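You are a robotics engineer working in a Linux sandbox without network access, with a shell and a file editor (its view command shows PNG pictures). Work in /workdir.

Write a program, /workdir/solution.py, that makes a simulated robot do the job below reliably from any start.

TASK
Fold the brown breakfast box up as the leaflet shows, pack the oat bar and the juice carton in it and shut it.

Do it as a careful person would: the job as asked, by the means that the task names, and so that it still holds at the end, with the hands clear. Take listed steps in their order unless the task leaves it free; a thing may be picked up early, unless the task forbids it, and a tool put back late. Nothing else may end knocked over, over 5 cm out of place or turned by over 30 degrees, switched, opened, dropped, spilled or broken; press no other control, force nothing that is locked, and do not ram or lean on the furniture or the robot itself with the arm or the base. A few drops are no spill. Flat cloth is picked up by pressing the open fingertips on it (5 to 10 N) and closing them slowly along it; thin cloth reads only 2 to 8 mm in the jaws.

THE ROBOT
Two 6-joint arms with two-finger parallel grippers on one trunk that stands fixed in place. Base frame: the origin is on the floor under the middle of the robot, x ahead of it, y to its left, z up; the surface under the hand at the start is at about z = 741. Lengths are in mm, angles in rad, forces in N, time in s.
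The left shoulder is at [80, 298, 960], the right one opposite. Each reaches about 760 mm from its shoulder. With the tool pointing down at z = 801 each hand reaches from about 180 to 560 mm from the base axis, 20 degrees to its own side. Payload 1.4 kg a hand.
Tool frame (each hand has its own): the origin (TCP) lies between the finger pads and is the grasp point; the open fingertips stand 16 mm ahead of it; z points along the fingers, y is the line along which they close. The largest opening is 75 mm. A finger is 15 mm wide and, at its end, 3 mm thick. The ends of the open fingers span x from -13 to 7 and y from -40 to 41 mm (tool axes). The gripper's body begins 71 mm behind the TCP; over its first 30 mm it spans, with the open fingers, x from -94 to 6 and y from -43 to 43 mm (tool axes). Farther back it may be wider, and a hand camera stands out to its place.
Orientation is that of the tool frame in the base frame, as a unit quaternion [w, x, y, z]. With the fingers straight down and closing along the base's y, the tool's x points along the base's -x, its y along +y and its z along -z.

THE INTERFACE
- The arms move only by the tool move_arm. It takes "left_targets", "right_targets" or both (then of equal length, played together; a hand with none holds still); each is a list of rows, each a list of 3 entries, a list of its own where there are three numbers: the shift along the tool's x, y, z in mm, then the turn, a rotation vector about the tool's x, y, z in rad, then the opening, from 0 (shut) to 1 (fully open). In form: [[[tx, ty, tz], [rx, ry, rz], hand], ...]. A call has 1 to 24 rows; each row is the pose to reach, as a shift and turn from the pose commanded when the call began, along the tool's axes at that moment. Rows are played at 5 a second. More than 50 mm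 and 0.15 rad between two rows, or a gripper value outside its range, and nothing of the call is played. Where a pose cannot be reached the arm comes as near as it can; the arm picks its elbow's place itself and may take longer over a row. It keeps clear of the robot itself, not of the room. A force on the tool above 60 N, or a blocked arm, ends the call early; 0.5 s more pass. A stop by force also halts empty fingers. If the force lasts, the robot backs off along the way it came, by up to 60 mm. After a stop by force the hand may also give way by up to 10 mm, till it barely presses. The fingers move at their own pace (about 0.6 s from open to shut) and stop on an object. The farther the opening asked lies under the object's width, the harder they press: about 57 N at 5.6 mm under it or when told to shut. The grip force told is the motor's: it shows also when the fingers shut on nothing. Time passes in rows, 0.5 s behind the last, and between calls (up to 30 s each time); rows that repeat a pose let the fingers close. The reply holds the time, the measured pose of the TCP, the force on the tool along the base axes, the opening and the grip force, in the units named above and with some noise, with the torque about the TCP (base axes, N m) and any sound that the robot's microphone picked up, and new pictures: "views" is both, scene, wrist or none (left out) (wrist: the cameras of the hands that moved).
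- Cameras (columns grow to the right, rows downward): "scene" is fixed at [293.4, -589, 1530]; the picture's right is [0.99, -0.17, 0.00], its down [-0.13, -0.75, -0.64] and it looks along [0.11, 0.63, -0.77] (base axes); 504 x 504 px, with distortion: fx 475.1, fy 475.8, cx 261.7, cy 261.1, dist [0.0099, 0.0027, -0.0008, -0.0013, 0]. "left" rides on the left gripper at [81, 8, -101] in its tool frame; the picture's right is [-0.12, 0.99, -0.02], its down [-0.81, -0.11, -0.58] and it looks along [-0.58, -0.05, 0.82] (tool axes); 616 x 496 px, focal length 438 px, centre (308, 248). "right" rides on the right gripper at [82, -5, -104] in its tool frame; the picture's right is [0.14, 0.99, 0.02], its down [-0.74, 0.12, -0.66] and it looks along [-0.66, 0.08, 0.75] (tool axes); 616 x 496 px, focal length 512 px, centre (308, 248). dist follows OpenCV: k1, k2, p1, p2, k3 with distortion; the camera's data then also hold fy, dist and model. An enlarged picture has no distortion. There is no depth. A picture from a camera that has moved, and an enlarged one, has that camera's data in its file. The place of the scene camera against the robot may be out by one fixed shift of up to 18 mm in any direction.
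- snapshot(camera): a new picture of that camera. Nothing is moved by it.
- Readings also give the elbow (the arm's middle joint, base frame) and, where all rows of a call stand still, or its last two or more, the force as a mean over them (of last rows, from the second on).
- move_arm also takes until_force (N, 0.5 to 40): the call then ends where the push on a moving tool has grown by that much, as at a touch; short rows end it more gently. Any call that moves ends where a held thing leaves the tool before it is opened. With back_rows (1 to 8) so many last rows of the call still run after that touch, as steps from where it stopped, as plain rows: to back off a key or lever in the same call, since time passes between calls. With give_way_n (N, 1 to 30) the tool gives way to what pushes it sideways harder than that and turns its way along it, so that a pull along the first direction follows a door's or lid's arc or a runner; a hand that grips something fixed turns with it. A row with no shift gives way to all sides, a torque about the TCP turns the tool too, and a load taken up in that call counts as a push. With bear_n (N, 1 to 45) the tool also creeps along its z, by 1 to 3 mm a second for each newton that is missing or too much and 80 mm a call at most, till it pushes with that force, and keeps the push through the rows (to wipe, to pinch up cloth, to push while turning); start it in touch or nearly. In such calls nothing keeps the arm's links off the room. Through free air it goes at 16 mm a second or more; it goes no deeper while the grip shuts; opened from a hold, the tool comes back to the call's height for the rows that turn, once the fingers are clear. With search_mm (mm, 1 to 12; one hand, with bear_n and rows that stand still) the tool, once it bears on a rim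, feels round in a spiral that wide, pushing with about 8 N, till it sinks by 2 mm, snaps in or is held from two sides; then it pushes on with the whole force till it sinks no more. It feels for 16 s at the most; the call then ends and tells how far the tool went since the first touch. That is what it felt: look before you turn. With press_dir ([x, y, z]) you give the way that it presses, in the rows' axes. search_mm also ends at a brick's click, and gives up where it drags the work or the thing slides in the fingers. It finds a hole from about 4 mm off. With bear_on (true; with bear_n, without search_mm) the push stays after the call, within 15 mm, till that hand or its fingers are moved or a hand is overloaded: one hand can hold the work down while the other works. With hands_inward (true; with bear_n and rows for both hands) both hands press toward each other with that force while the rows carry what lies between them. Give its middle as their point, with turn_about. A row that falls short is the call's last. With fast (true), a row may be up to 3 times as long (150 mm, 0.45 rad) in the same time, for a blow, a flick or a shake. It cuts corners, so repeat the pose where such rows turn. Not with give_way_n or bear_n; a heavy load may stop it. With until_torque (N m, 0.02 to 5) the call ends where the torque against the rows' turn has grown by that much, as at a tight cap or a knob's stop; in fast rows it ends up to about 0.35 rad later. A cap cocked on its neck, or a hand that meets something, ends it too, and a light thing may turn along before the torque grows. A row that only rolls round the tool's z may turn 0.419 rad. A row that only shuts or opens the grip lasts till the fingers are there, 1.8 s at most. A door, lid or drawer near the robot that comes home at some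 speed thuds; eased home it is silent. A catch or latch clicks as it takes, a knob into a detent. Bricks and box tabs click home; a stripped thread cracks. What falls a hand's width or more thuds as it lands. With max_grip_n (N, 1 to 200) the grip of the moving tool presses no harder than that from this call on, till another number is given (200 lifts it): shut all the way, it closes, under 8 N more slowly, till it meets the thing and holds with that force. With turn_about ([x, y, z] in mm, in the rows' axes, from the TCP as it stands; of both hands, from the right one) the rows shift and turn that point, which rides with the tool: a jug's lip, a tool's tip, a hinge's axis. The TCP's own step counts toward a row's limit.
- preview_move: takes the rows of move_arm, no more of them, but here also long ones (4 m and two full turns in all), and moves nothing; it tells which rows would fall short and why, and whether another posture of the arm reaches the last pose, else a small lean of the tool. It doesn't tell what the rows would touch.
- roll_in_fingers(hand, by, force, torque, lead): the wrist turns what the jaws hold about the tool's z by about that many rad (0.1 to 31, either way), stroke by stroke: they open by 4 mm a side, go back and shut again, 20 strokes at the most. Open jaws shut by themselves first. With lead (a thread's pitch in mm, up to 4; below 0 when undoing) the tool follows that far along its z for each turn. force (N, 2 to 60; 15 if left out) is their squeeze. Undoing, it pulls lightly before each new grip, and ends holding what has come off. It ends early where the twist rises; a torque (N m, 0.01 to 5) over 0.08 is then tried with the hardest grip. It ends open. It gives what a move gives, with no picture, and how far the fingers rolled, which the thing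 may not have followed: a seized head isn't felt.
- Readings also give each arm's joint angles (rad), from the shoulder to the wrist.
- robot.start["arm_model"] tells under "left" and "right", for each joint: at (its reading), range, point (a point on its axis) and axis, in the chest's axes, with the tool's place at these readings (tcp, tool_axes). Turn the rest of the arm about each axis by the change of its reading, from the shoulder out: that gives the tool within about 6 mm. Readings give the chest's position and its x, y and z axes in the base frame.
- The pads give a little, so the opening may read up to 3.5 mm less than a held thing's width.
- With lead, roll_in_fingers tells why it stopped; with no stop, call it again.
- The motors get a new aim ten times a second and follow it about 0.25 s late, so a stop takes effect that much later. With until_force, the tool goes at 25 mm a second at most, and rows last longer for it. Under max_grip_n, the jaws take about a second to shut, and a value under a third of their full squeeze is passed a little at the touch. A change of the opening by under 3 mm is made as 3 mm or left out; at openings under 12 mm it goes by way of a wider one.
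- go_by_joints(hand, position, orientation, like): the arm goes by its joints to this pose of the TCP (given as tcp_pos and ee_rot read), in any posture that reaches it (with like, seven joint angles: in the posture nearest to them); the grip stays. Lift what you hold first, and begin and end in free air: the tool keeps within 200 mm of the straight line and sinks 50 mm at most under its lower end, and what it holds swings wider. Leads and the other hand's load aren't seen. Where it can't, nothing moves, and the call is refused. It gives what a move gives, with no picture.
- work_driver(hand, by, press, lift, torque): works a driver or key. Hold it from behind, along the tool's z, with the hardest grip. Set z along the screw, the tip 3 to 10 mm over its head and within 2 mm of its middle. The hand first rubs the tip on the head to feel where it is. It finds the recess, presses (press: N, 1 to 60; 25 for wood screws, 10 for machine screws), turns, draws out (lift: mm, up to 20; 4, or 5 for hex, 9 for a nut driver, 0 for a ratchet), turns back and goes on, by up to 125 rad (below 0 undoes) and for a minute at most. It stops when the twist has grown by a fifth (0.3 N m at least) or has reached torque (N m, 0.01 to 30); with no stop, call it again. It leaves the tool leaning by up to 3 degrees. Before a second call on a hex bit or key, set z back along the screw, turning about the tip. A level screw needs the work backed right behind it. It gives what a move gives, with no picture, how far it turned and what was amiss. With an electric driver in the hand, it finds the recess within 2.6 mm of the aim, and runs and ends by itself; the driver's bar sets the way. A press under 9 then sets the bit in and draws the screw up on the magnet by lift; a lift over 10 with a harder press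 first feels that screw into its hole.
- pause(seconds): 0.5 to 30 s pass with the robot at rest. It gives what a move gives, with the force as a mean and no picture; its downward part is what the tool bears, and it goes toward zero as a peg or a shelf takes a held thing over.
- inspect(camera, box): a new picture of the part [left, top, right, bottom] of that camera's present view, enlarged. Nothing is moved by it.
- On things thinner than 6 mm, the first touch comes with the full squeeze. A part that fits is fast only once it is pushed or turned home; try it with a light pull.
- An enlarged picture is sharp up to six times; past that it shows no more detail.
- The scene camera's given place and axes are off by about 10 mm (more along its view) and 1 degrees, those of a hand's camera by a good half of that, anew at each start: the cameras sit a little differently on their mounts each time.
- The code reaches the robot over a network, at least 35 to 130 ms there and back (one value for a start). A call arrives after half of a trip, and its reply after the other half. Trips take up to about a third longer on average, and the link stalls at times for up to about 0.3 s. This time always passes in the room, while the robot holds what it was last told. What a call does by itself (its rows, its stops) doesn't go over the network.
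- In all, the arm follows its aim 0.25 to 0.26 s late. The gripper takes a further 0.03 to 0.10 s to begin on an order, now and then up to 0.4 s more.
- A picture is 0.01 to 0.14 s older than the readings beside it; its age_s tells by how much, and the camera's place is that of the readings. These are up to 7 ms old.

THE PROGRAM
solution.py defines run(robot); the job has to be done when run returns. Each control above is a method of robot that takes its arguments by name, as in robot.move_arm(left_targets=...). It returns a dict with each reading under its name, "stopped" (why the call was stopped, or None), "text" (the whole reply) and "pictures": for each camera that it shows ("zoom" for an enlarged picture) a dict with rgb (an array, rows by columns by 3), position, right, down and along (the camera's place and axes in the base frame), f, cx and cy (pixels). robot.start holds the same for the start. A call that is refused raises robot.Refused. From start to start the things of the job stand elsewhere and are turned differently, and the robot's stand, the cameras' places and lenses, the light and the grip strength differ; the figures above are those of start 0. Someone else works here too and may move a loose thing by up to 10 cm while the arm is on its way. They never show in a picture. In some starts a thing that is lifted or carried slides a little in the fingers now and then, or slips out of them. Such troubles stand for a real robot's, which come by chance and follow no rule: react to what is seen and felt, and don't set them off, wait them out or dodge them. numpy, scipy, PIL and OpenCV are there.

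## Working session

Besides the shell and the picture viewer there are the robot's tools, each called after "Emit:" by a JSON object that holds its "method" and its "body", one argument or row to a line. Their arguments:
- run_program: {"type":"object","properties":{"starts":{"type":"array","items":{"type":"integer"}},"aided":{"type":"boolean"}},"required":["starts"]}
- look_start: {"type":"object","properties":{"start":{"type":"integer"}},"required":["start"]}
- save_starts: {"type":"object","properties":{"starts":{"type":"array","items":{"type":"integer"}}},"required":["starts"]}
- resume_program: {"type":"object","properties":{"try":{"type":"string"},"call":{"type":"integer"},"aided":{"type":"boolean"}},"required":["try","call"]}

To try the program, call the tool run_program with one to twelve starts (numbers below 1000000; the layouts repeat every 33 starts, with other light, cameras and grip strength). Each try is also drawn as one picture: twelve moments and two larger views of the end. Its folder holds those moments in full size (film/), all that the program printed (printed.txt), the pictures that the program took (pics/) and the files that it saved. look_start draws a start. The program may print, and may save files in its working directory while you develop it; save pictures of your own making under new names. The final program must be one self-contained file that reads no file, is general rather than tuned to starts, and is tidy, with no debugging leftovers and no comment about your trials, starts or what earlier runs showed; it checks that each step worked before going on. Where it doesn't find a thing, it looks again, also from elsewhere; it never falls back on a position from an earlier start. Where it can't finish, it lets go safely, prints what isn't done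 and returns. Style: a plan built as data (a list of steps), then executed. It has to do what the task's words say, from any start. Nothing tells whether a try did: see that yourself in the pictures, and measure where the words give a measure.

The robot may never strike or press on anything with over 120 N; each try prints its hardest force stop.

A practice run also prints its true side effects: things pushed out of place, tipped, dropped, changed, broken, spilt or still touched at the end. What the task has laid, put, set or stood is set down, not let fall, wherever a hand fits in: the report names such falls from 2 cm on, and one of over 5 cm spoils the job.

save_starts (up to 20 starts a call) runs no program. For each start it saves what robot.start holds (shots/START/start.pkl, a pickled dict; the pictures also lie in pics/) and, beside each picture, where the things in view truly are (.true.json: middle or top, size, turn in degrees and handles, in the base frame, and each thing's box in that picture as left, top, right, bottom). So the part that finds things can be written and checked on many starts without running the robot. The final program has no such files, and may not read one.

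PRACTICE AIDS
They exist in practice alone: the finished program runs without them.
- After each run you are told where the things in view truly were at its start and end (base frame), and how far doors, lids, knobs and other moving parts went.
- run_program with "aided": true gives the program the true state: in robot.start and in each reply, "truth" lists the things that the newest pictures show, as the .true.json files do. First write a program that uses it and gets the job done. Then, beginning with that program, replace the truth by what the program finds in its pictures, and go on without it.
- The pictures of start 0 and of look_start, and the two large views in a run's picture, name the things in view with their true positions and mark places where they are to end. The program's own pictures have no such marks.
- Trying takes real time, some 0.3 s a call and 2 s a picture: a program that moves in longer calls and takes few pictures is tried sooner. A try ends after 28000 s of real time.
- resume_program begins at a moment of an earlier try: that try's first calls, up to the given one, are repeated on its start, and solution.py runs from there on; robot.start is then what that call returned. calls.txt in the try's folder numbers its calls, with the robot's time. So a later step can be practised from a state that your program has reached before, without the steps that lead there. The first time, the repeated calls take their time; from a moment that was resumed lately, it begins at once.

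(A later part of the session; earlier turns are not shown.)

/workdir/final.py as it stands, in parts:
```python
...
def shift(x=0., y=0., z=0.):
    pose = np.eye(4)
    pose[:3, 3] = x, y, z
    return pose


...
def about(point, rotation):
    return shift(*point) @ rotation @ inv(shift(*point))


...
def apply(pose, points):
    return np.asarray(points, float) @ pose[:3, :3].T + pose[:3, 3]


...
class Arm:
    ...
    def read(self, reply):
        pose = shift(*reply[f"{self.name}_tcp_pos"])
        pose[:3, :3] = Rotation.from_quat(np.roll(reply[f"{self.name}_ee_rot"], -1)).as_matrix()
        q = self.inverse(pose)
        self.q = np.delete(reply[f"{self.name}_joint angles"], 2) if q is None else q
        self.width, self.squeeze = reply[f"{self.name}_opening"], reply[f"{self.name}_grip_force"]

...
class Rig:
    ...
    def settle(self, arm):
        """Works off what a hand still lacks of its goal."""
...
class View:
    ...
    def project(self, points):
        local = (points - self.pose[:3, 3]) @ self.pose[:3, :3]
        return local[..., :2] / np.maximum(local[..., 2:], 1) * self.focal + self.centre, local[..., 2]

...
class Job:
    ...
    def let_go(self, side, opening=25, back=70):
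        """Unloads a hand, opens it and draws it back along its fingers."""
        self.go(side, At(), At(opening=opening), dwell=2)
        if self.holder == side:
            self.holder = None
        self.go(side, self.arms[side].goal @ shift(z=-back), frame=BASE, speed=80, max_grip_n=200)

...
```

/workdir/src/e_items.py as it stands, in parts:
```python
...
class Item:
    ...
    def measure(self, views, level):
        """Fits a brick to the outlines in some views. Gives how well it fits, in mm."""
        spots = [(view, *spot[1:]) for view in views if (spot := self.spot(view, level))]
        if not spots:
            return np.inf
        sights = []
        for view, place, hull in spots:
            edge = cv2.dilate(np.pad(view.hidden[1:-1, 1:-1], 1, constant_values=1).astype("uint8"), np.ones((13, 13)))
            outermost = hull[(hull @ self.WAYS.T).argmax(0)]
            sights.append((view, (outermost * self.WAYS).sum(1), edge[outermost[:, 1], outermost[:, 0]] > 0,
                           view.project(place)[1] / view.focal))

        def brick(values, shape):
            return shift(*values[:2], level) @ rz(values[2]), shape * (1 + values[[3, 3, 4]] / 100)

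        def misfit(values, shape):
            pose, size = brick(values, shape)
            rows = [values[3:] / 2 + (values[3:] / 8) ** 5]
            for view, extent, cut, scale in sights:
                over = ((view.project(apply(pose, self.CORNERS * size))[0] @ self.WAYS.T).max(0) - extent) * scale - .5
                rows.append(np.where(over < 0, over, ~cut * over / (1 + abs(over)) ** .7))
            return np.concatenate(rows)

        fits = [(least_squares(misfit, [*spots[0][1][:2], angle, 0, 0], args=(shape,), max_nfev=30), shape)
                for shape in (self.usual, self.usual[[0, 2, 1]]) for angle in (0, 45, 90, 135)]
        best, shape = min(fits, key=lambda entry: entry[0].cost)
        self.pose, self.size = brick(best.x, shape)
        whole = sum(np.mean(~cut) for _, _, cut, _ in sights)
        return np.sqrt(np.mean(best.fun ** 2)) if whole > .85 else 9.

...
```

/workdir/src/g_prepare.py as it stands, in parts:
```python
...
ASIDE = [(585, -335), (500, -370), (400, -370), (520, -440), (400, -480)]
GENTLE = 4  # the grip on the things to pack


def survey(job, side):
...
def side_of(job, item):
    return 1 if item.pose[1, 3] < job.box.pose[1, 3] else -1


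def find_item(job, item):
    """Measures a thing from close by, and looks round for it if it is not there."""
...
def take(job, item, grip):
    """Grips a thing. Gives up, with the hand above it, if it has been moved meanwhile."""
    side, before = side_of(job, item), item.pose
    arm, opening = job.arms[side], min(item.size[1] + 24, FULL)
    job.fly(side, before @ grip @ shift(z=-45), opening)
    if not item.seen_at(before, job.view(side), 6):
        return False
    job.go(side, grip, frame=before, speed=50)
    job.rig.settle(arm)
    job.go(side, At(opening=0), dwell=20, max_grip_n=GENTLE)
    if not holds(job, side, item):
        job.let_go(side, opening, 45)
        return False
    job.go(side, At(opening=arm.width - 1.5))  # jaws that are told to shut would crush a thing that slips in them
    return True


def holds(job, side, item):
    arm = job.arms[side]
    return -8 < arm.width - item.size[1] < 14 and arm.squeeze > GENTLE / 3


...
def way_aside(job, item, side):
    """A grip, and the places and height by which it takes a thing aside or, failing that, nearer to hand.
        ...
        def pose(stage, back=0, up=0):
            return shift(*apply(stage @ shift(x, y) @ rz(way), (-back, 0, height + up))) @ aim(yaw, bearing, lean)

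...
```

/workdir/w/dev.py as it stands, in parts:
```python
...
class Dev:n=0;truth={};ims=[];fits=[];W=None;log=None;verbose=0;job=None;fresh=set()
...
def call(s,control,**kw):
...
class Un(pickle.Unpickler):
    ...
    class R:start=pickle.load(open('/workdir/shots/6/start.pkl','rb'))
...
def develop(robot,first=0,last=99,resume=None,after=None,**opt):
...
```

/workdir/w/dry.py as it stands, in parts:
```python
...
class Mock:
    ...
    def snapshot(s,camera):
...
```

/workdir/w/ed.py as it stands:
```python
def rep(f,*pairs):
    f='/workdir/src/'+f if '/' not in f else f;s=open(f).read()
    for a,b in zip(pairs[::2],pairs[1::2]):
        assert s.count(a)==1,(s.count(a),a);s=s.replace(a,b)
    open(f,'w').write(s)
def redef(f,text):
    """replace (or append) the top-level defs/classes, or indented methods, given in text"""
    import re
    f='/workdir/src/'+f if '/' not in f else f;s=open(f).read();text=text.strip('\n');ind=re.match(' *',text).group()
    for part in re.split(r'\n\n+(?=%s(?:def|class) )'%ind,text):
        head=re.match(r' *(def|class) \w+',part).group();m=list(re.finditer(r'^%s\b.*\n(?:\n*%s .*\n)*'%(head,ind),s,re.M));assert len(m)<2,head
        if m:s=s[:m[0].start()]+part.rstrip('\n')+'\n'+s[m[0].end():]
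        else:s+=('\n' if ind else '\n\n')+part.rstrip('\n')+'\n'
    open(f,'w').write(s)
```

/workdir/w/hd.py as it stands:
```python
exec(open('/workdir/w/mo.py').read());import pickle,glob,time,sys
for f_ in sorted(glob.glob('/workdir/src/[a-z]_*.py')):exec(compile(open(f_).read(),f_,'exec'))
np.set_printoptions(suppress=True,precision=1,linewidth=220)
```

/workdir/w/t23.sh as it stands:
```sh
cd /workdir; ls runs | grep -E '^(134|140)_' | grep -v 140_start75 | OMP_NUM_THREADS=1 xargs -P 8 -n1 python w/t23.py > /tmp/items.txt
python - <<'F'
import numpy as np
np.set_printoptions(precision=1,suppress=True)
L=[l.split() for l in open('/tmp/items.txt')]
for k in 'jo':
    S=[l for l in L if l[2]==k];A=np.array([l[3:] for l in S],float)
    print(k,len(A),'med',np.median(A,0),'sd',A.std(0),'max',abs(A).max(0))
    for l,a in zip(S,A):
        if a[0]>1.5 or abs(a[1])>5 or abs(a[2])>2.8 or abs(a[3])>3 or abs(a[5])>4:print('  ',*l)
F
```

View /workdir/w/m.png

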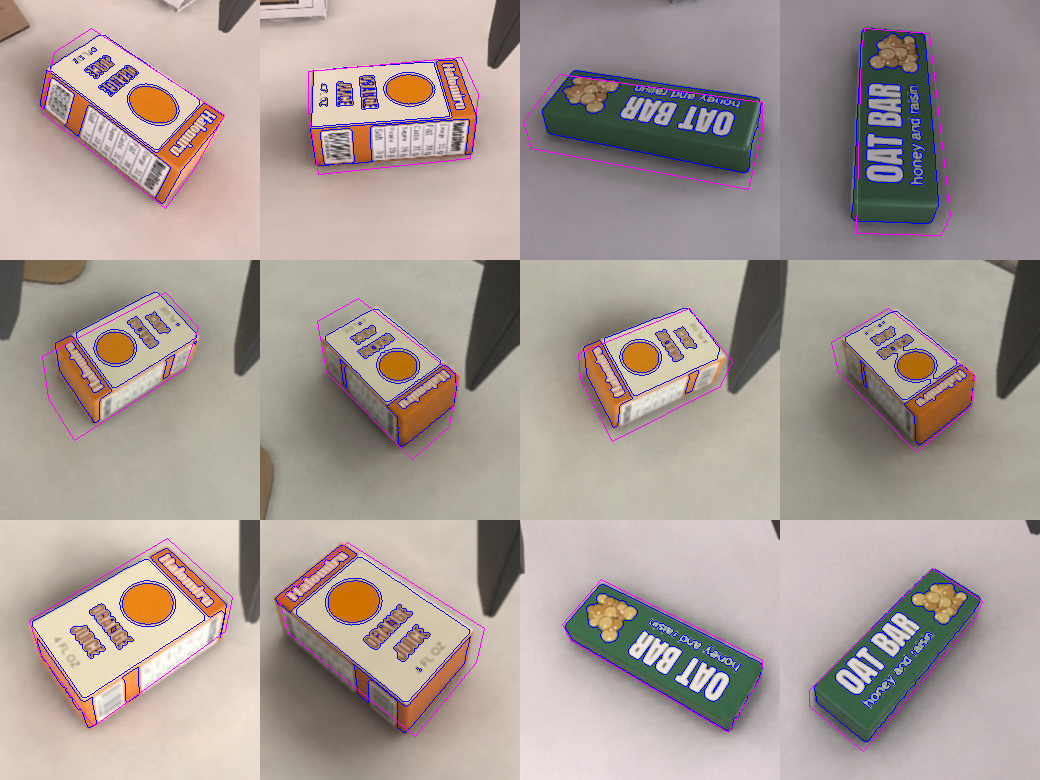

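```bash
cd /workdir; python - <<'E'
exec(open('w/ed.py').read())
rep('e_items.py','''            rows = [values[3:] / 2 + (values[3:] / 8) ** 5]
            for view, extent, cut, scale in sights:
                over = ((view.project(apply(pose, self.CORNERS * size))[0] @ self.WAYS.T).max(0) - extent) * scale - .5
''','''            rows = [values[3:5] / 2 + (values[3:5] / 8) ** 5, values[5:]]
            for sign, (view, extent, cut, scale) in zip((1, -1), sights):
                corners = apply(shift(*sign * values[5:]) @ pose, self.CORNERS * size)
                over = ((view.project(corners)[0] @ self.WAYS.T).max(0) - extent) * scale - .8
''','''        fits = [(least_squares(misfit, [*spots[0][1][:2], angle, 0, 0], args=(shape,), max_nfev=30), shape)
                for shape in (self.usual, self.usual[[0, 2, 1]]) for angle in (0, 45, 90, 135)]
        best, shape = min(fits, key=lambda entry: entry[0].cost)
''','''        fits = [(least_squares(misfit, [*spots[0][1][:2], angle, 0, 0, 0, 0], args=(shape,), max_nfev=30), shape, odds)
                for shape, odds in ((self.usual, 1), (self.usual[[0, 2, 1]], 1.3)) for angle in (0, 45, 90, 135)]
        best, shape, _ = min(fits, key=lambda entry: entry[0].cost * entry[2])
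''','''        """Fits a brick to the outlines in some views. Gives how well it fits, in mm."""''','''        """Fits a brick to the outlines in two views, which may disagree a little. Gives how well it fits, in mm."""''')
E
bash w/t23.sh
```

```text
j 103 med [ 0.5  0.5 -0.1  0.  -0.8 -0.7 -0.8] sd [0.1 1.6 1.5 0.7 0.8 0.6 1.1] max [1.1 5.3 7.6 4.2 2.7 2.1 1.8]
   134_start44 408 j 1.03 -1.3 1.4 4.2 0.2 -0.5 -0.4
   134_start73 141 j 0.57 0.8 3.1 0.0 0.2 -0.1 -0.8
   140_start81 121 j 1.15 -5.3 -7.6 0.6 -0.3 -0.0 -1.2
   140_start81 380 j 0.75 4.0 3.7 0.1 -0.2 -0.0 -1.6
   140_start81 440 j 0.69 3.2 3.4 -0.2 -0.2 -0.0 -1.6
   140_start84 154 j 0.76 -4.8 -2.9 0.1 -0.8 -0.7 -1.2
o 103 med [ 0.5 -0.3  0.5  0.  -2.4 -1.1 -0.2] sd [0.1 1.6 1.4 0.5 0.8 0.4 0.7] max [0.8 7.5 5.5 1.6 3.8 1.9 1.2]
   134_start48 88 o 0.64 -1.0 4.0 -0.0 -2.2 -1.1 -0.1
   140_start68 149 o 0.54 -1.0 2.9 0.5 -2.8 -1.6 0.9
   134_start72 373 o 0.39 6.0 -2.1 -0.4 -0.9 -0.6 -0.0
   140_start69 157 o 0.53 -0.9 3.1 0.0 -2.9 -1.6 -0.1
   140_start76 101 o 0.48 -5.1 -0.5 -0.2 -1.7 -1.3 0.9
   140_start76 146 o 0.49 -7.5 1.2 0.0 -1.0 -1.0 0.8
   140_start76 331 o 0.51 -6.6 1.4 0.1 -1.4 -1.2 0.8
   140_start81 87 o 0.79 0.2 5.5 0.0 -1.0 -0.7 0.0
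```

```bash
cd /workdir; python - <<'E'
exec(open('w/ed.py').read())
rep('g_prepare.py','''    job.go(side, At(opening=0), dwell=20, max_grip_n=GENTLE)
    if not holds(job, side, item):
        job.let_go(side, opening, 45)
        return False
    job.go(side, At(opening=arm.width - 1.5))  # jaws that are told to shut would crush a thing that slips in them
    return True
''','''    clasp(job, side, item.size[1])
    if not holds(job, side, item):
        job.let_go(side, opening, 45)
        return False
    return True


def clasp(job, side, width):
    """Narrows the jaws bit by bit till they grip. Jaws that are told to shut may crush a carton, whatever their limit."""
    arm, opening = job.arms[side], width - .8
    for enough in np.linspace(GENTLE, GENTLE / 2, 8):
        job.go(side, At(), *[At(opening=opening + more) for more in (8, 3.2, 0)], dwell=3, max_grip_n=GENTLE)
        if arm.squeeze > enough:
            return
        opening = min(opening, arm.width + arm.squeeze / GIVE - 2)
''','''GENTLE = 4  # the grip on the things to pack
''','''GENTLE = 4  # the grip on the things to pack
GIVE = 4.5  # N for each mm that they give in it
''','job.view(side), 6)','job.view(side), 9)')
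E
grep -n "seen_at" src/*.py; cat > w/grips.py <<'E'
def grip_test(job,count=25):
    item=job.items['juice carton'];find_item(job,item);side=side_of(job,item);arm=job.arms[side]
    grip=way_aside(job,item,side)[0];opening=min(item.size[1]+24,FULL);print(item.size)
    job.fly(side,item.pose@grip@shift(z=-45),opening);o=[];R=np.random.default_rng(1)
    for i in range(count):
        G=shift(*R.normal(size=3)*(2,2,1.5))@rz(R.normal()*2)@grip
        job.go(side,shift(z=25)@G,G,frame=item.pose,speed=50);job.rig.settle(arm);n=Dev.n
        clasp(job,side,item.size[1]);s=f"{Dev.n-n}x {arm.width} {arm.squeeze}"
        try:job.go(side,shift(z=20)@G,frame=item.pose,speed=50,laden=True)
        except Trouble:s+=' LOST'
        o.append(s+f">{arm.squeeze}");job.go(side,G,frame=item.pose,speed=30);job.go(side,At(opening=opening),dwell=3)
    print('|'.join(o))
E
cat > solution.py <<'E'
exec(open('/workdir/w/dev.py').read());exec(open('/workdir/w/grips.py').read())
def run(robot):develop(robot,first=2,last=2,resume=('140_start75',101),after=grip_test)
E
```

```text
src/e_items.py:78:    def seen_at(self, pose, view, slack):
src/g_prepare.py:106:    if not item.seen_at(before, job.view(side), 9):
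```

Emit:
{"method": "resume_program", "body": {
  "try": "140_start75",
  "call": 101
}}

```text
start 75: the program ran to its end; ended at 838 s after 308 calls; force stops 0; side effects: togo juice broken; picture: runs/150_start75/film.png
truly, at the start (base frame, mm): brown breakfast box middle [447.0, 127.0, 738.0], turned -131.0 degrees; oat bar middle [456.0, 507.0, 745.0], turned -110.0 degrees; brown breakfast box inside top [450.0, 124.0, 739.0], turned -131.0 degrees; juice carton middle [432.0, -228.0, 752.0], turned -33.0 degrees; brown breakfast box right inner wall middle [302.0, -36.0, 738.0], turned to 0.0 degrees (shut 90.0, open 0.0); brown breakfast box right wall top middle [327.0, -8.0, 738.0], turned to 0.0 degrees (shut 90.0, open 0.0); brown breakfast box right outer wall middle [352.0, 20.0, 738.0], turned to 0.0 degrees (shut 90.0, open 0.0); brown breakfast box right front ear middle [283.0, 92.0, 738.0], turned to -0.0 degrees (shut 90.0, open 0.0); brown breakfast box right back ear middle [432.0, -40.0, 738.0], turned to 0.0 degrees (shut 90.0, open 0.0); brown breakfast box front wall middle [371.0, 194.0, 738.0], turned to 0.0 degrees (shut 90.0, open 0.0); brown breakfast box right lid wing middle [516.0, -99.0, 738.0], turned to 0.0 degrees (shut 90.0, open 0.0); brown breakfast box back wall middle [523.0, 60.0, 738.0], turned to -0.0 degrees (shut 90.0, open 0.0); brown breakfast box lid middle [597.0, -6.0, 738.0], turned to 0.0 degrees (shut 90.0, open 0.0); brown breakfast box left front ear middle [461.0, 294.0, 738.0], turned to -0.0 degrees (shut 90.0, open 0.0); brown breakfast box left outer wall middle [541.0, 234.0, 738.0], turned to 0.0 degrees (shut 90.0, open 0.0)
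truly, at the end (base frame, mm): brown breakfast box middle [447.0, 127.0, 738.0], turned -131.0 degrees; oat bar middle [394.0, 362.0, 745.0], turned -169.0 degrees; brown breakfast box inside top [450.0, 124.0, 739.0], turned -131.0 degrees; juice carton middle [494.0, -248.0, 751.0], turned -33.0 degrees; brown breakfast box right lid wing middle [516.0, -99.0, 738.0], turned to 0.0 degrees (shut 90.0, open 0.0); brown breakfast box left front ear middle [461.0, 294.0, 738.0], turned to -0.0 degrees (shut 90.0, open 0.0); brown breakfast box right back ear middle [432.0, -40.0, 738.0], turned to 0.0 degrees (shut 90.0, open 0.0); brown breakfast box front wall middle [371.0, 194.0, 738.0], turned to 0.0 degrees (shut 90.0, open 0.0); brown breakfast box right inner wall middle [302.0, -36.0, 738.0], turned to 0.0 degrees (shut 90.0, open 0.0); brown breakfast box left outer wall middle [541.0, 234.0, 738.0], turned to 0.0 degrees (shut 90.0, open 0.0); brown breakfast box left wall top middle [567.0, 263.0, 738.0], turned to 0.0 degrees (shut 90.0, open 0.0); brown breakfast box lid middle [597.0, -6.0, 738.0], turned to 0.0 degrees (shut 90.0, open 0.0); brown breakfast box left inner wall middle [591.0, 291.0, 738.0], turned to 0.0 degrees (shut 90.0, open 0.0); brown breakfast box tuck flap middle [669.0, -69.0, 738.0], turned to -0.0 degrees (shut 90.0, open 0.0); brown breakfast box back wall middle [523.0, 60.0, 738.0], turned to -0.0 degrees (shut 90.0, open 0.0); brown breakfast box left back ear middle [611.0, 162.0, 738.0], turned to 0.0 degrees (shut 90.0, open 0.0)
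truly, parts that move: brown breakfast box right inner wall turns from 90 (shut) to 0 (open) degrees: 0 at the start, 0 to 0 on the way, 0 at the end; brown breakfast box right wall top turns from 90 (shut) to 0 (open) degrees: 0 at the start, 0 to 0 on the way, 0 at the end; brown breakfast box right outer wall turns from 90 (shut) to 0 (open) degrees: 0 at the start, 0 to 0 on the way, 0 at the end; brown breakfast box right front ear turns from 90 (shut) to 0 (open) degrees: -0 at the start, -0 to -0 on the way, -0 at the end; brown breakfast box right back ear turns from 90 (shut) to 0 (open) degrees: 0 at the start, 0 to 0 on the way, 0 at the end; brown breakfast box front wall turns from 90 (shut) to 0 (open) degrees: 0 at the start, 0 to 0 on the way, 0 at the end; brown breakfast box right lid wing turns from 90 (shut) to 0 (open) degrees: 0 at the start, 0 to 0 on the way, 0 at the end; brown breakfast box back wall turns from 90 (shut) to 0 (open) degrees: -0 at the start, -0 to -0 on the way, -0 at the end
[77.4 45.  30.4]
1x 45.0 5.8>6.3|2x 44.8 7.1>6.6|2x 44.5 7.1>6.5|2x 44.3 7.9>7.3|4x 37.8 6.6>6.8|4x 38.8 7.2>7.4|3x 38.4 3.5>3.3|4x 39.0 3.2>1.3|3x 39.3 5.6>0.1|8x 22.6 0.1>0.0|8x 26.0 0.2>0.0|8x 25.1 0.1>0.1|8x 29.1 0.0>0.1|8x 30.2 0.1>0.0|8x 32.5 0.2>0.1|8x 29.6 0.1>0.1|8x 27.0 0.0>0.1|8x 27.7 0.0>0.1|8x 24.3 0.1>0.2|8x 27.4 0.0>0.2|8x 27.9 0.0>0.1|8x 28.5 0.0>0.1|8x 23.8 0.0>0.0|8x 25.6 0.0>0.1|8x 27.4 0.1>0.0
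done 490s
```

```bash
cd /workdir; RUN=150 w/lg | grep -B9 -A6 crack; grep -c . runs/150*/calls.txt; sed -n '138,150p' runs/150*/calls.txt | tr '\n' ';'
```

```text
129 r [0 1 17] e[-0.9 2.2 2.9] f[0.3 -0.6 -1.6] w44.5 g7.1
130 r [275 224 17] e[1.4 -2.2 -0.5] f[-0.2 0.5 -0.7] w69.3
131 r [-2 0 16] e[-0.4 2.1 -1.1] f[0.2 -0.5 -1.2] w69.3
134 r [277 226 16] e[0.4 0.1 1.2] f[-0.1 0. -0.1] w45.0 g3.3
135 r [277 226 16] e[0.4 0.1 1.3] f[-0.1 0. -0. ] w44.3 g7.9
136 r [-2 0 36] e[-0.5 0.6 -2.5] f[-0.1 -0. 0.9] w44.3 g7.3
137 r [-2 0 16] e[-2.8 2.8 0.3] f[0.2 -0.3 0.3] w44.3 g7.4
138 r [277 226 16] e[0.6 -0.5 -0.6] f[0.2 -0.1 1.6] w69.3
139 r [0 -1 16] e[-2.9 2.5 -0.2] f[0.2 -0.3 0.4] w69.3
 !! 142 ['heard: crack']
142 r [275 226 16] e[-0. -0.6 -0.5] f[0.4 -0.2 2.1] w44.6
143 r [275 226 16] e[0. -0.6 -0.5] f[0.4 -0.2 2.2] w42.6
144 r [275 226 16] e[0. -0.6 -0.5] f[0.4 -0.2 2.2] w39.5
145 r [275 226 16] e[0. -0.6 -0.5] f[0.4 -0.2 2.2] w37.8 g6.6
146 r [0 -1 36] e[0. 1. -2.5] f[-0.4 0.2 2.2] w37.8 g6.8
147 r [0 -1 16] e[-3.3 4.6 -0.2] f[0.3 -0.6 0.1] w37.8 g6.7
409
138 311.2 s move_arm;139 313.1 s move_arm;140 314.1 s move_arm;141 315.1 s move_arm;142 318.7 s move_arm;143 321.1 s move_arm;144 323.4 s move_arm;145 325.8 s move_arm;146 326.9 s move_arm;147 328.3 s move_arm;148 329.9 s move_arm;149 331.8 s move_arm;150 332.8 s move_arm;
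```

```bash
cd /workdir; cat > solution.py <<'E'
def run(robot):
    def mv(o,n=1,x=0,**k):
        return robot.move_arm(right_targets=[[[x,0,0],[0,0,0],o/75]]*n,**k)
    for g in (4,4,4,1,1,7.5,9,9):
        mv(75,2,max_grip_n=200);t=mv(75,1,max_grip_n=g)['time_s'];R=[mv(8,1,.5)]
        while R[-1]['right_opening']>12 and len(R)<12:R.append(robot.pause(seconds=.5))
        print(g,'|'.join(f"{r['time_s']-t:.1f} {r['right_opening']} {r['right_grip_force']}" for r in R))
    mv(50,1,max_grip_n=4)
    print([(mv(47.4,2)['right_opening'],mv(44.2,2)['right_opening']) for i in range(10)])
    print([(round(w,1),mv(w,2)['right_opening']) for w in [44.2-.7*i for i in range(1,14)]])
    print(robot.snapshot(camera='right')['text'][:300])
E
```

```text
(no output)
```

Emit:
{"method": "resume_program", "body": {
  "try": "140_start75",
  "call": 101
}}

```text
start 75: the program ran to its end; ended at 337 s after 59 calls; force stops 0; side effects: none; picture: runs/151_start75/film.png
truly, at the start (base frame, mm): brown breakfast box middle [447.0, 127.0, 738.0], turned -131.0 degrees; oat bar middle [456.0, 507.0, 745.0], turned -110.0 degrees; brown breakfast box inside top [450.0, 124.0, 739.0], turned -131.0 degrees; juice carton middle [432.0, -228.0, 752.0], turned -33.0 degrees; brown breakfast box right inner wall middle [302.0, -36.0, 738.0], turned to 0.0 degrees (shut 90.0, open 0.0); brown breakfast box right wall top middle [327.0, -8.0, 738.0], turned to 0.0 degrees (shut 90.0, open 0.0); brown breakfast box right outer wall middle [352.0, 20.0, 738.0], turned to 0.0 degrees (shut 90.0, open 0.0); brown breakfast box right front ear middle [283.0, 92.0, 738.0], turned to -0.0 degrees (shut 90.0, open 0.0); brown breakfast box right back ear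 middle [432.0, -40.0, 738.0], turned to 0.0 degrees (shut 90.0, open 0.0); brown breakfast box front wall middle [371.0, 194.0, 738.0], turned to 0.0 degrees (shut 90.0, open 0.0); brown breakfast box right lid wing middle [516.0, -99.0, 738.0], turned to 0.0 degrees (shut 90.0, open 0.0); brown breakfast box back wall middle [523.0, 60.0, 738.0], turned to -0.0 degrees (shut 90.0, open 0.0); brown breakfast box lid middle [597.0, -6.0, 738.0], turned to 0.0 degrees (shut 90.0, open 0.0); brown breakfast box left front ear middle [461.0, 294.0, 738.0], turned to -0.0 degrees (shut 90.0, open 0.0); brown breakfast box left outer wall middle [541.0, 234.0, 738.0], turned to 0.0 degrees (shut 90.0, open 0.0)
truly, at the end (base frame, mm): brown breakfast box middle [447.0, 127.0, 738.0], turned -131.0 degrees; oat bar middle [394.0, 362.0, 745.0], turned -169.0 degrees; brown breakfast box inside top [450.0, 124.0, 739.0], turned -131.0 degrees; juice carton middle [432.0, -228.0, 752.0], turned -33.0 degrees; brown breakfast box left front ear middle [461.0, 294.0, 738.0], turned to -0.0 degrees (shut 90.0, open 0.0); brown breakfast box front wall middle [371.0, 194.0, 738.0], turned to 0.0 degrees (shut 90.0, open 0.0); brown breakfast box left outer wall middle [541.0, 234.0, 738.0], turned to 0.0 degrees (shut 90.0, open 0.0); brown breakfast box left wall top middle [567.0, 263.0, 738.0], turned to 0.0 degrees (shut 90.0, open 0.0); brown breakfast box left inner wall middle [591.0, 291.0, 738.0], turned to 0.0 degrees (shut 90.0, open 0.0); brown breakfast box right front ear middle [283.0, 92.0, 738.0], turned to -0.0 degrees (shut 90.0, open 0.0); brown breakfast box left back ear middle [611.0, 162.0, 738.0], turned to 0.0 degrees (shut 90.0, open 0.0); brown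 breakfast box right outer wall middle [352.0, 20.0, 738.0], turned to 0.0 degrees (shut 90.0, open 0.0); brown breakfast box back wall middle [523.0, 60.0, 738.0], turned to -0.0 degrees (shut 90.0, open 0.0); brown breakfast box right wall top middle [327.0, -8.0, 738.0], turned to 0.0 degrees (shut 90.0, open 0.0); brown breakfast box right inner wall middle [302.0, -36.0, 738.0], turned to 0.0 degrees (shut 90.0, open 0.0); brown breakfast box right back ear middle [432.0, -40.0, 738.0], turned to 0.0 degrees (shut 90.0, open 0.0)
truly, parts that move: brown breakfast box right inner wall turns from 90 (shut) to 0 (open) degrees: 0 at the start, 0 to 0 on the way, 0 at the end; brown breakfast box right wall top turns from 90 (shut) to 0 (open) degrees: 0 at the start, 0 to 0 on the way, 0 at the end; brown breakfast box right outer wall turns from 90 (shut) to 0 (open) degrees: 0 at the start, 0 to 0 on the way, 0 at the end; brown breakfast box right front ear turns from 90 (shut) to 0 (open) degrees: -0 at the start, -0 to -0 on the way, -0 at the end; brown breakfast box right back ear turns from 90 (shut) to 0 (open) degrees: 0 at the start, 0 to 0 on the way, 0 at the end; brown breakfast box front wall turns from 90 (shut) to 0 (open) degrees: 0 at the start, 0 to 0 on the way, 0 at the end; brown breakfast box right lid wing turns from 90 (shut) to 0 (open) degrees: 0 at the start, 0 to 0 on the way, 0 at the end; brown breakfast box back wall turns from 90 (shut) to 0 (open) degrees: -0 at the start, -0 to -0 on the way, -0 at the end
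4 4.8 8.0 0.0
4 5.0 8.0 0.1
4 5.0 7.8 0.0
1 5.0 8.0 0.0
1 5.0 7.2 0.1
7.5 5.0 8.0 0.1
9 4.9 8.0 0.0
9 4.8 8.0 0.0
[(45.8, 44.8), (47.9, 44.8), (47.9, 44.8), (47.9, 44.8), (47.9, 44.8), (47.9, 43.9), (47.9, 44.8), (47.9, 44.8), (47.9, 43.9), (47.9, 43.9)]
[(43.5, 43.9), (42.8, 43.9), (42.1, 40.9), (41.4, 40.9), (40.7, 40.9), (40.0, 40.9), (39.3, 37.8), (38.6, 37.8), (37.9, 37.8), (37.2, 37.8), (36.5, 36.9), (35.8, 36.9), (35.1, 33.8)]
taken
```

```bash
cd /workdir; cat > solution.py <<'E'
def run(robot):
    def mv(o,n=1,x=0,**k):
        return robot.move_arm(right_targets=[[[x,0,0],[0,0,0],o/75]]*n,**k)
    s=6
    for to in (0,20):
      for g in (1,2,4,4,4,7.5,9,14,200):
        mv(75,2,max_grip_n=200);t=mv(75,1,max_grip_n=g)['time_s'];s=-s;R=[mv(to,1,s)]
        while R[-1]['right_opening']>to+1.5 and len(R)<12:R.append(robot.pause(seconds=.5))
        print(to,g,'|'.join(f"{r['time_s']-t:.1f} {r['right_opening']} {r['right_grip_force']}" for r in R))
E
```

```text
(no output)
```

Emit:
{"method": "resume_program", "body": {
  "try": "140_start75",
  "call": 101
}}

```text
start 75: the program ran to its end; ended at 367 s after 104 calls; force stops 0; side effects: none; picture: runs/152_start75/film.png
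truly, at the start (base frame, mm): brown breakfast box middle [447.0, 127.0, 738.0], turned -131.0 degrees; oat bar middle [456.0, 507.0, 745.0], turned -110.0 degrees; brown breakfast box inside top [450.0, 124.0, 739.0], turned -131.0 degrees; juice carton middle [432.0, -228.0, 752.0], turned -33.0 degrees; brown breakfast box right inner wall middle [302.0, -36.0, 738.0], turned to 0.0 degrees (shut 90.0, open 0.0); brown breakfast box right wall top middle [327.0, -8.0, 738.0], turned to 0.0 degrees (shut 90.0, open 0.0); brown breakfast box right outer wall middle [352.0, 20.0, 738.0], turned to 0.0 degrees (shut 90.0, open 0.0); brown breakfast box right front ear middle [283.0, 92.0, 738.0], turned to -0.0 degrees (shut 90.0, open 0.0); brown breakfast box right back ear middle [432.0, -40.0, 738.0], turned to 0.0 degrees (shut 90.0, open 0.0); brown breakfast box front wall middle [371.0, 194.0, 738.0], turned to 0.0 degrees (shut 90.0, open 0.0); brown breakfast box right lid wing middle [516.0, -99.0, 738.0], turned to 0.0 degrees (shut 90.0, open 0.0); brown breakfast box back wall middle [523.0, 60.0, 738.0], turned to -0.0 degrees (shut 90.0, open 0.0); brown breakfast box lid middle [597.0, -6.0, 738.0], turned to 0.0 degrees (shut 90.0, open 0.0); brown breakfast box left front ear middle [461.0, 294.0, 738.0], turned to -0.0 degrees (shut 90.0, open 0.0); brown breakfast box left outer wall middle [541.0, 234.0, 738.0], turned to 0.0 degrees (shut 90.0, open 0.0)
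truly, at the end (base frame, mm): brown breakfast box middle [447.0, 127.0, 738.0], turned -131.0 degrees; oat bar middle [394.0, 362.0, 745.0], turned -169.0 degrees; brown breakfast box inside top [450.0, 124.0, 739.0], turned -131.0 degrees; juice carton middle [432.0, -228.0, 752.0], turned -33.0 degrees; brown breakfast box left front ear middle [461.0, 294.0, 738.0], turned to -0.0 degrees (shut 90.0, open 0.0); brown breakfast box front wall middle [371.0, 194.0, 738.0], turned to 0.0 degrees (shut 90.0, open 0.0); brown breakfast box left outer wall middle [541.0, 234.0, 738.0], turned to 0.0 degrees (shut 90.0, open 0.0); brown breakfast box left wall top middle [567.0, 263.0, 738.0], turned to 0.0 degrees (shut 90.0, open 0.0); brown breakfast box left inner wall middle [591.0, 291.0, 738.0], turned to 0.0 degrees (shut 90.0, open 0.0); brown breakfast box right front ear middle [283.0, 92.0, 738.0], turned to -0.0 degrees (shut 90.0, open 0.0); brown breakfast box left back ear middle [611.0, 162.0, 738.0], turned to 0.0 degrees (shut 90.0, open 0.0); brown breakfast box right outer wall middle [352.0, 20.0, 738.0], turned to 0.0 degrees (shut 90.0, open 0.0); brown breakfast box back wall middle [523.0, 60.0, 738.0], turned to -0.0 degrees (shut 90.0, open 0.0); brown breakfast box right wall top middle [327.0, -8.0, 738.0], turned to 0.0 degrees (shut 90.0, open 0.0); brown breakfast box right inner wall middle [302.0, -36.0, 738.0], turned to 0.0 degrees (shut 90.0, open 0.0); brown breakfast box right back ear middle [432.0, -40.0, 738.0], turned to 0.0 degrees (shut 90.0, open 0.0)
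truly, parts that move: brown breakfast box right inner wall turns from 90 (shut) to 0 (open) degrees: 0 at the start, 0 to 0 on the way, 0 at the end; brown breakfast box right wall top turns from 90 (shut) to 0 (open) degrees: 0 at the start, 0 to 0 on the way, 0 at the end; brown breakfast box right outer wall turns from 90 (shut) to 0 (open) degrees: 0 at the start, 0 to 0 on the way, 0 at the end; brown breakfast box right front ear turns from 90 (shut) to 0 (open) degrees: -0 at the start, -0 to -0 on the way, -0 at the end; brown breakfast box right back ear turns from 90 (shut) to 0 (open) degrees: 0 at the start, 0 to 0 on the way, 0 at the end; brown breakfast box front wall turns from 90 (shut) to 0 (open) degrees: 0 at the start, 0 to 0 on the way, 0 at the end; brown breakfast box right lid wing turns from 90 (shut) to 0 (open) degrees: 0 at the start, 0 to 0 on the way, 0 at the end; brown breakfast box back wall turns from 90 (shut) to 0 (open) degrees: -0 at the start, -0 to -0 on the way, -0 at the end
0 1 0.9 63.1 0.0|2.1 45.0 0.1|3.2 30.0 0.1|4.3 12.0 0.1|5.5 0.0 0.1
0 2 1.5 57.0 0.0|2.6 39.0 0.2|3.7 21.1 0.1|4.9 0.0 0.1
0 4 1.0 63.1 0.1|2.1 48.1 0.0|3.2 30.0 0.1|4.4 12.0 0.0|5.5 0.0 0.1
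0 4 2.0 47.5 0.1|3.1 29.4 0.0|4.3 14.4 0.1|5.4 0.0 0.1
0 4 3.3 28.7 0.1|4.5 10.6 0.0|5.7 0.0 19.0
0 7.5 2.3 45.0 0.0|3.4 30.0 0.0|4.5 12.0 0.1|5.7 0.0 0.0
0 9 1.3 58.7 0.0|2.4 40.7 0.1|3.6 25.6 0.1|4.7 5.3 0.0|5.9 0.0 17.9
0 14 0.9 65.9 0.1|2.0 48.1 0.0|3.2 30.0 0.0|4.3 14.2 0.0|5.5 0.0 0.1
0 200 1.4 0.0 43.0
20 1 1.1 61.8 0.0|2.2 43.7 0.1|3.4 28.7 0.1|4.5 19.8 0.1
20 2 1.3 57.0 0.1|2.5 42.0 0.0|3.6 23.9 0.1|4.8 18.1 0.1
20 4 1.1 62.5 0.0|2.2 44.6 0.0|3.3 26.6 0.0|4.5 20.5 0.0
20 4 1.3 59.7 0.0|2.4 41.6 0.0|3.5 23.6 0.1|4.7 20.5 0.1
20 4 1.3 60.0 0.0|2.4 42.0 0.0|3.6 23.9 0.0|4.8 21.1 0.0
20 7.5 1.5 56.8 0.1|2.6 42.0 0.1|3.7 23.9 0.1|4.9 20.9 0.1
20 9 0.9 62.9 0.1|2.0 45.0 0.0|3.2 29.1 0.0|4.3 20.9 0.0
20 14 1.8 50.9 0.1|3.0 33.1 0.0|4.1 21.1 0.1
20 200 0.8 19.9 0.2
```

```bash
cd /workdir; cat > solution.py <<'E'
def run(robot):
    def mv(*O,**k):
        r=robot.move_arm(right_targets=[[[0,0,0],[0,0,0],o/75] for o in O],**k)
        return f"{r['right_opening']} {r['right_grip_force']}"+'CRACK'*('crack' in r['text'])
    for t,n in ((48,2),(47,2),(46,3),(45,25),(44,30),(43,30)):
        o=[]
        for i in range(n):
            mv(69,max_grip_n=10);mv(t+3,max_grip_n=200);b=mv(t+3,max_grip_n=10);o.append(f'({b}) '*(i<1)+mv(t,t,t))
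            if 'CRACK' in o[-1]:break
        print(t,'|'.join(o))
        if 'CRACK' in o[-1]:break
E
```

```text
(no output)
```

Emit:
{"method": "resume_program", "body": {
  "try": "140_start75",
  "call": 111
}}

```text
start 75: the program ran to its end; ended at 306 s after 40 calls; force stops 0; side effects: togo juice broken; picture: runs/153_start75/film.png
truly, at the start (base frame, mm): brown breakfast box middle [447.0, 127.0, 738.0], turned -131.0 degrees; oat bar middle [456.0, 507.0, 745.0], turned -110.0 degrees; brown breakfast box inside top [450.0, 124.0, 739.0], turned -131.0 degrees; juice carton middle [432.0, -228.0, 752.0], turned -33.0 degrees; brown breakfast box right inner wall middle [302.0, -36.0, 738.0], turned to 0.0 degrees (shut 90.0, open 0.0); brown breakfast box right wall top middle [327.0, -8.0, 738.0], turned to 0.0 degrees (shut 90.0, open 0.0); brown breakfast box right outer wall middle [352.0, 20.0, 738.0], turned to 0.0 degrees (shut 90.0, open 0.0); brown breakfast box right front ear middle [283.0, 92.0, 738.0], turned to -0.0 degrees (shut 90.0, open 0.0); brown breakfast box right back ear middle [432.0, -40.0, 738.0], turned to 0.0 degrees (shut 90.0, open 0.0); brown breakfast box front wall middle [371.0, 194.0, 738.0], turned to 0.0 degrees (shut 90.0, open 0.0); brown breakfast box right lid wing middle [516.0, -99.0, 738.0], turned to 0.0 degrees (shut 90.0, open 0.0); brown breakfast box back wall middle [523.0, 60.0, 738.0], turned to -0.0 degrees (shut 90.0, open 0.0); brown breakfast box lid middle [597.0, -6.0, 738.0], turned to 0.0 degrees (shut 90.0, open 0.0); brown breakfast box left front ear middle [461.0, 294.0, 738.0], turned to -0.0 degrees (shut 90.0, open 0.0); brown breakfast box left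 outer wall middle [541.0, 234.0, 738.0], turned to 0.0 degrees (shut 90.0, open 0.0)
truly, at the end (base frame, mm): brown breakfast box middle [447.0, 127.0, 738.0], turned -131.0 degrees; oat bar middle [394.0, 362.0, 745.0], turned -169.0 degrees; brown breakfast box inside top [450.0, 124.0, 739.0], turned -131.0 degrees; juice carton middle [431.0, -228.0, 752.0], turned -33.0 degrees; brown breakfast box right lid wing middle [516.0, -99.0, 738.0], turned to 0.0 degrees (shut 90.0, open 0.0); brown breakfast box left front ear middle [461.0, 294.0, 738.0], turned to -0.0 degrees (shut 90.0, open 0.0); brown breakfast box right back ear middle [432.0, -40.0, 738.0], turned to 0.0 degrees (shut 90.0, open 0.0); brown breakfast box front wall middle [371.0, 194.0, 738.0], turned to 0.0 degrees (shut 90.0, open 0.0); brown breakfast box right inner wall middle [302.0, -36.0, 738.0], turned to 0.0 degrees (shut 90.0, open 0.0); brown breakfast box right wall top middle [327.0, -8.0, 738.0], turned to 0.0 degrees (shut 90.0, open 0.0); brown breakfast box left outer wall middle [541.0, 234.0, 738.0], turned to 0.0 degrees (shut 90.0, open 0.0); brown breakfast box right outer wall middle [352.0, 20.0, 738.0], turned to 0.0 degrees (shut 90.0, open 0.0); brown breakfast box left wall top middle [567.0, 263.0, 738.0], turned to 0.0 degrees (shut 90.0, open 0.0); brown breakfast box lid middle [597.0, -6.0, 738.0], turned to 0.0 degrees (shut 90.0, open 0.0); brown breakfast box left inner wall middle [591.0, 291.0, 738.0], turned to 0.0 degrees (shut 90.0, open 0.0); brown breakfast box tuck flap middle [669.0, -69.0, 738.0], turned to -0.0 degrees (shut 90.0, open 0.0)
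truly, parts that move: brown breakfast box right inner wall turns from 90 (shut) to 0 (open) degrees: 0 at the start, 0 to 0 on the way, 0 at the end; brown breakfast box right wall top turns from 90 (shut) to 0 (open) degrees: 0 at the start, 0 to 0 on the way, 0 at the end; brown breakfast box right outer wall turns from 90 (shut) to 0 (open) degrees: 0 at the start, 0 to 0 on the way, 0 at the end; brown breakfast box right front ear turns from 90 (shut) to 0 (open) degrees: -0 at the start, -0 to -0 on the way, -0 at the end; brown breakfast box right back ear turns from 90 (shut) to 0 (open) degrees: 0 at the start, 0 to 0 on the way, 0 at the end; brown breakfast box front wall turns from 90 (shut) to 0 (open) degrees: 0 at the start, 0 to 0 on the way, 0 at the end; brown breakfast box right lid wing turns from 90 (shut) to 0 (open) degrees: 0 at the start, 0 to 0 on the way, 0 at the end; brown breakfast box back wall turns from 90 (shut) to 0 (open) degrees: -0 at the start, -0 to -0 on the way, -0 at the end
48 (50.9 0.1) 46.9 0.0|48.1 0.5
47 (50.0 0.1) 46.9 0.1|46.9 0.1
46 (49.0 0.2) 46.0 0.1|46.0 0.1|46.0 0.0
45 (48.1 0.1) 45.2 1.5|44.1 8.6|45.0 0.0CRACK
```

```bash
cd /workdir; cat > w/grips.py <<'E'
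def grip_test(job,cases,count=22):
    item=job.items['juice carton']
    for slant,yaw,up,g in cases:
        find_item(job,item);side=side_of(job,item);arm=job.arms[side]
        grip=way_aside(job,item,side)[0];opening=min(item.size[1]+24,FULL)
        def mv(o,n=1,**k):
            r=job.rig.call('move_arm',**{arm.name+'_targets':[[[0,0,0],[0,0,0],o/75]]*n},**k);return 'crack' in r['text']
        G=shift(z=up)@about(grip[:3,3],rz(yaw)@rx(slant))@grip
        job.fly(side,item.pose@G@shift(z=-45),opening)
        job.go(side,G,frame=item.pose,speed=50);job.rig.settle(arm);o=[]
        for i in range(count):
            c=mv(0,3,max_grip_n=g);o.append(f"{arm.width} {arm.squeeze:.0f}"+'CRACK'*c)
            if c:break
            mv(opening-9+i*.37,2)
        print(slant,yaw,up,g,':','|'.join(o))
        if c:break
        job.let_go(side,FULL,50)
E
cat > solution.py <<'E'
exec(open('/workdir/w/dev.py').read());exec(open('/workdir/w/grips.py').read())
def run(robot):develop(robot,first=2,last=2,resume=('140_start75',101),after=lambda j:grip_test(j,[(7,6,0,4),(-7,6,0,4),(7,0,0,4),(-7,0,0,4),(0,6,0,4)]))
E
```

```text
(no output)
```

Emit:
{"method": "resume_program", "body": {
  "try": "140_start75",
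  "call": 101
}}

```text
start 75: the program ran to its end; ended at 280 s after 18 calls; force stops 0; side effects: togo juice broken; togo juice is still touched; picture: runs/154_start75/film.png
truly, at the start (base frame, mm): brown breakfast box middle [447.0, 127.0, 738.0], turned -131.0 degrees; oat bar middle [456.0, 507.0, 745.0], turned -110.0 degrees; brown breakfast box inside top [450.0, 124.0, 739.0], turned -131.0 degrees; juice carton middle [432.0, -228.0, 752.0], turned -33.0 degrees; brown breakfast box right inner wall middle [302.0, -36.0, 738.0], turned to 0.0 degrees (shut 90.0, open 0.0); brown breakfast box right wall top middle [327.0, -8.0, 738.0], turned to 0.0 degrees (shut 90.0, open 0.0); brown breakfast box right outer wall middle [352.0, 20.0, 738.0], turned to 0.0 degrees (shut 90.0, open 0.0); brown breakfast box right front ear middle [283.0, 92.0, 738.0], turned to -0.0 degrees (shut 90.0, open 0.0); brown breakfast box right back ear middle [432.0, -40.0, 738.0], turned to 0.0 degrees (shut 90.0, open 0.0); brown breakfast box front wall middle [371.0, 194.0, 738.0], turned to 0.0 degrees (shut 90.0, open 0.0); brown breakfast box right lid wing middle [516.0, -99.0, 738.0], turned to 0.0 degrees (shut 90.0, open 0.0); brown breakfast box back wall middle [523.0, 60.0, 738.0], turned to -0.0 degrees (shut 90.0, open 0.0); brown breakfast box lid middle [597.0, -6.0, 738.0], turned to 0.0 degrees (shut 90.0, open 0.0); brown breakfast box left front ear middle [461.0, 294.0, 738.0], turned to -0.0 degrees (shut 90.0, open 0.0); brown breakfast box left outer wall middle [541.0, 234.0, 738.0], turned to 0.0 degrees (shut 90.0, open 0.0)
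truly, at the end (base frame, mm): brown breakfast box middle [447.0, 127.0, 738.0], turned -131.0 degrees; oat bar middle [394.0, 362.0, 745.0], turned -169.0 degrees; brown breakfast box inside top [450.0, 124.0, 739.0], turned -131.0 degrees; juice carton middle [435.0, -229.0, 752.0], turned -32.0 degrees; brown breakfast box right lid wing middle [516.0, -99.0, 738.0], turned to 0.0 degrees (shut 90.0, open 0.0); brown breakfast box left front ear middle [461.0, 294.0, 738.0], turned to -0.0 degrees (shut 90.0, open 0.0); brown breakfast box right back ear middle [432.0, -40.0, 738.0], turned to 0.0 degrees (shut 90.0, open 0.0); brown breakfast box front wall middle [371.0, 194.0, 738.0], turned to 0.0 degrees (shut 90.0, open 0.0); brown breakfast box right inner wall middle [302.0, -36.0, 738.0], turned to 0.0 degrees (shut 90.0, open 0.0); brown breakfast box right wall top middle [327.0, -8.0, 738.0], turned to 0.0 degrees (shut 90.0, open 0.0); brown breakfast box left outer wall middle [541.0, 234.0, 738.0], turned to 0.0 degrees (shut 90.0, open 0.0); brown breakfast box right outer wall middle [352.0, 20.0, 738.0], turned to 0.0 degrees (shut 90.0, open 0.0); brown breakfast box left wall top middle [567.0, 263.0, 738.0], turned to 0.0 degrees (shut 90.0, open 0.0); brown breakfast box lid middle [597.0, -6.0, 738.0], turned to 0.0 degrees (shut 90.0, open 0.0); brown breakfast box left inner wall middle [591.0, 291.0, 738.0], turned to 0.0 degrees (shut 90.0, open 0.0); brown breakfast box tuck flap middle [669.0, -69.0, 738.0], turned to -0.0 degrees (shut 90.0, open 0.0)
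truly, parts that move: brown breakfast box right inner wall turns from 90 (shut) to 0 (open) degrees: 0 at the start, 0 to 0 on the way, 0 at the end; brown breakfast box right wall top turns from 90 (shut) to 0 (open) degrees: 0 at the start, 0 to 0 on the way, 0 at the end; brown breakfast box right outer wall turns from 90 (shut) to 0 (open) degrees: 0 at the start, 0 to 0 on the way, 0 at the end; brown breakfast box right front ear turns from 90 (shut) to 0 (open) degrees: -0 at the start, -0 to -0 on the way, -0 at the end; brown breakfast box right back ear turns from 90 (shut) to 0 (open) degrees: 0 at the start, 0 to 0 on the way, 0 at the end; brown breakfast box front wall turns from 90 (shut) to 0 (open) degrees: 0 at the start, 0 to 0 on the way, 0 at the end; brown breakfast box right lid wing turns from 90 (shut) to 0 (open) degrees: 0 at the start, 0 to 0 on the way, 0 at the end; brown breakfast box back wall turns from 90 (shut) to 0 (open) degrees: -0 at the start, -0 to -0 on the way, -0 at the end
7 6 0 4 : 47.9 5|47.7 4|48.1 2|46.7 7|42.8 1CRACK
done 32s
```

```bash
cd /workdir; cat > solution.py <<'E'
def run(robot):
    def mv(*O,**k):
        r=robot.move_arm(right_targets=[[[0,0,0],[0,0,0],o/75] for o in O],**k)
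        return r['right_opening'],r['right_grip_force'],'CRACK'*('crack' in r['text']),r['time_s']
    mv(60,max_grip_n=4)
    for t,n in ((45,25),(44,25),(43,25),(42,25)):
        o=[]
        for i in range(n):
            mv(t+9,t+9);c=mv(t+6,t+6);b=mv(t+3,t+3);a=mv(t,t,t);o.append(f'({b[0]}) '*(abs(b[0]-t-3)>.3)+f'{a[0]} {a[1]:.0f}'+f' {a[3]-b[3]:.1f}s'*(a[3]-b[3]>1.5)+a[2]+b[2].lower())
            if a[2] or b[2]:break
        print(t,'|'.join(o))
        if a[2] or b[2]:break
E
```

```text
(no output)
```

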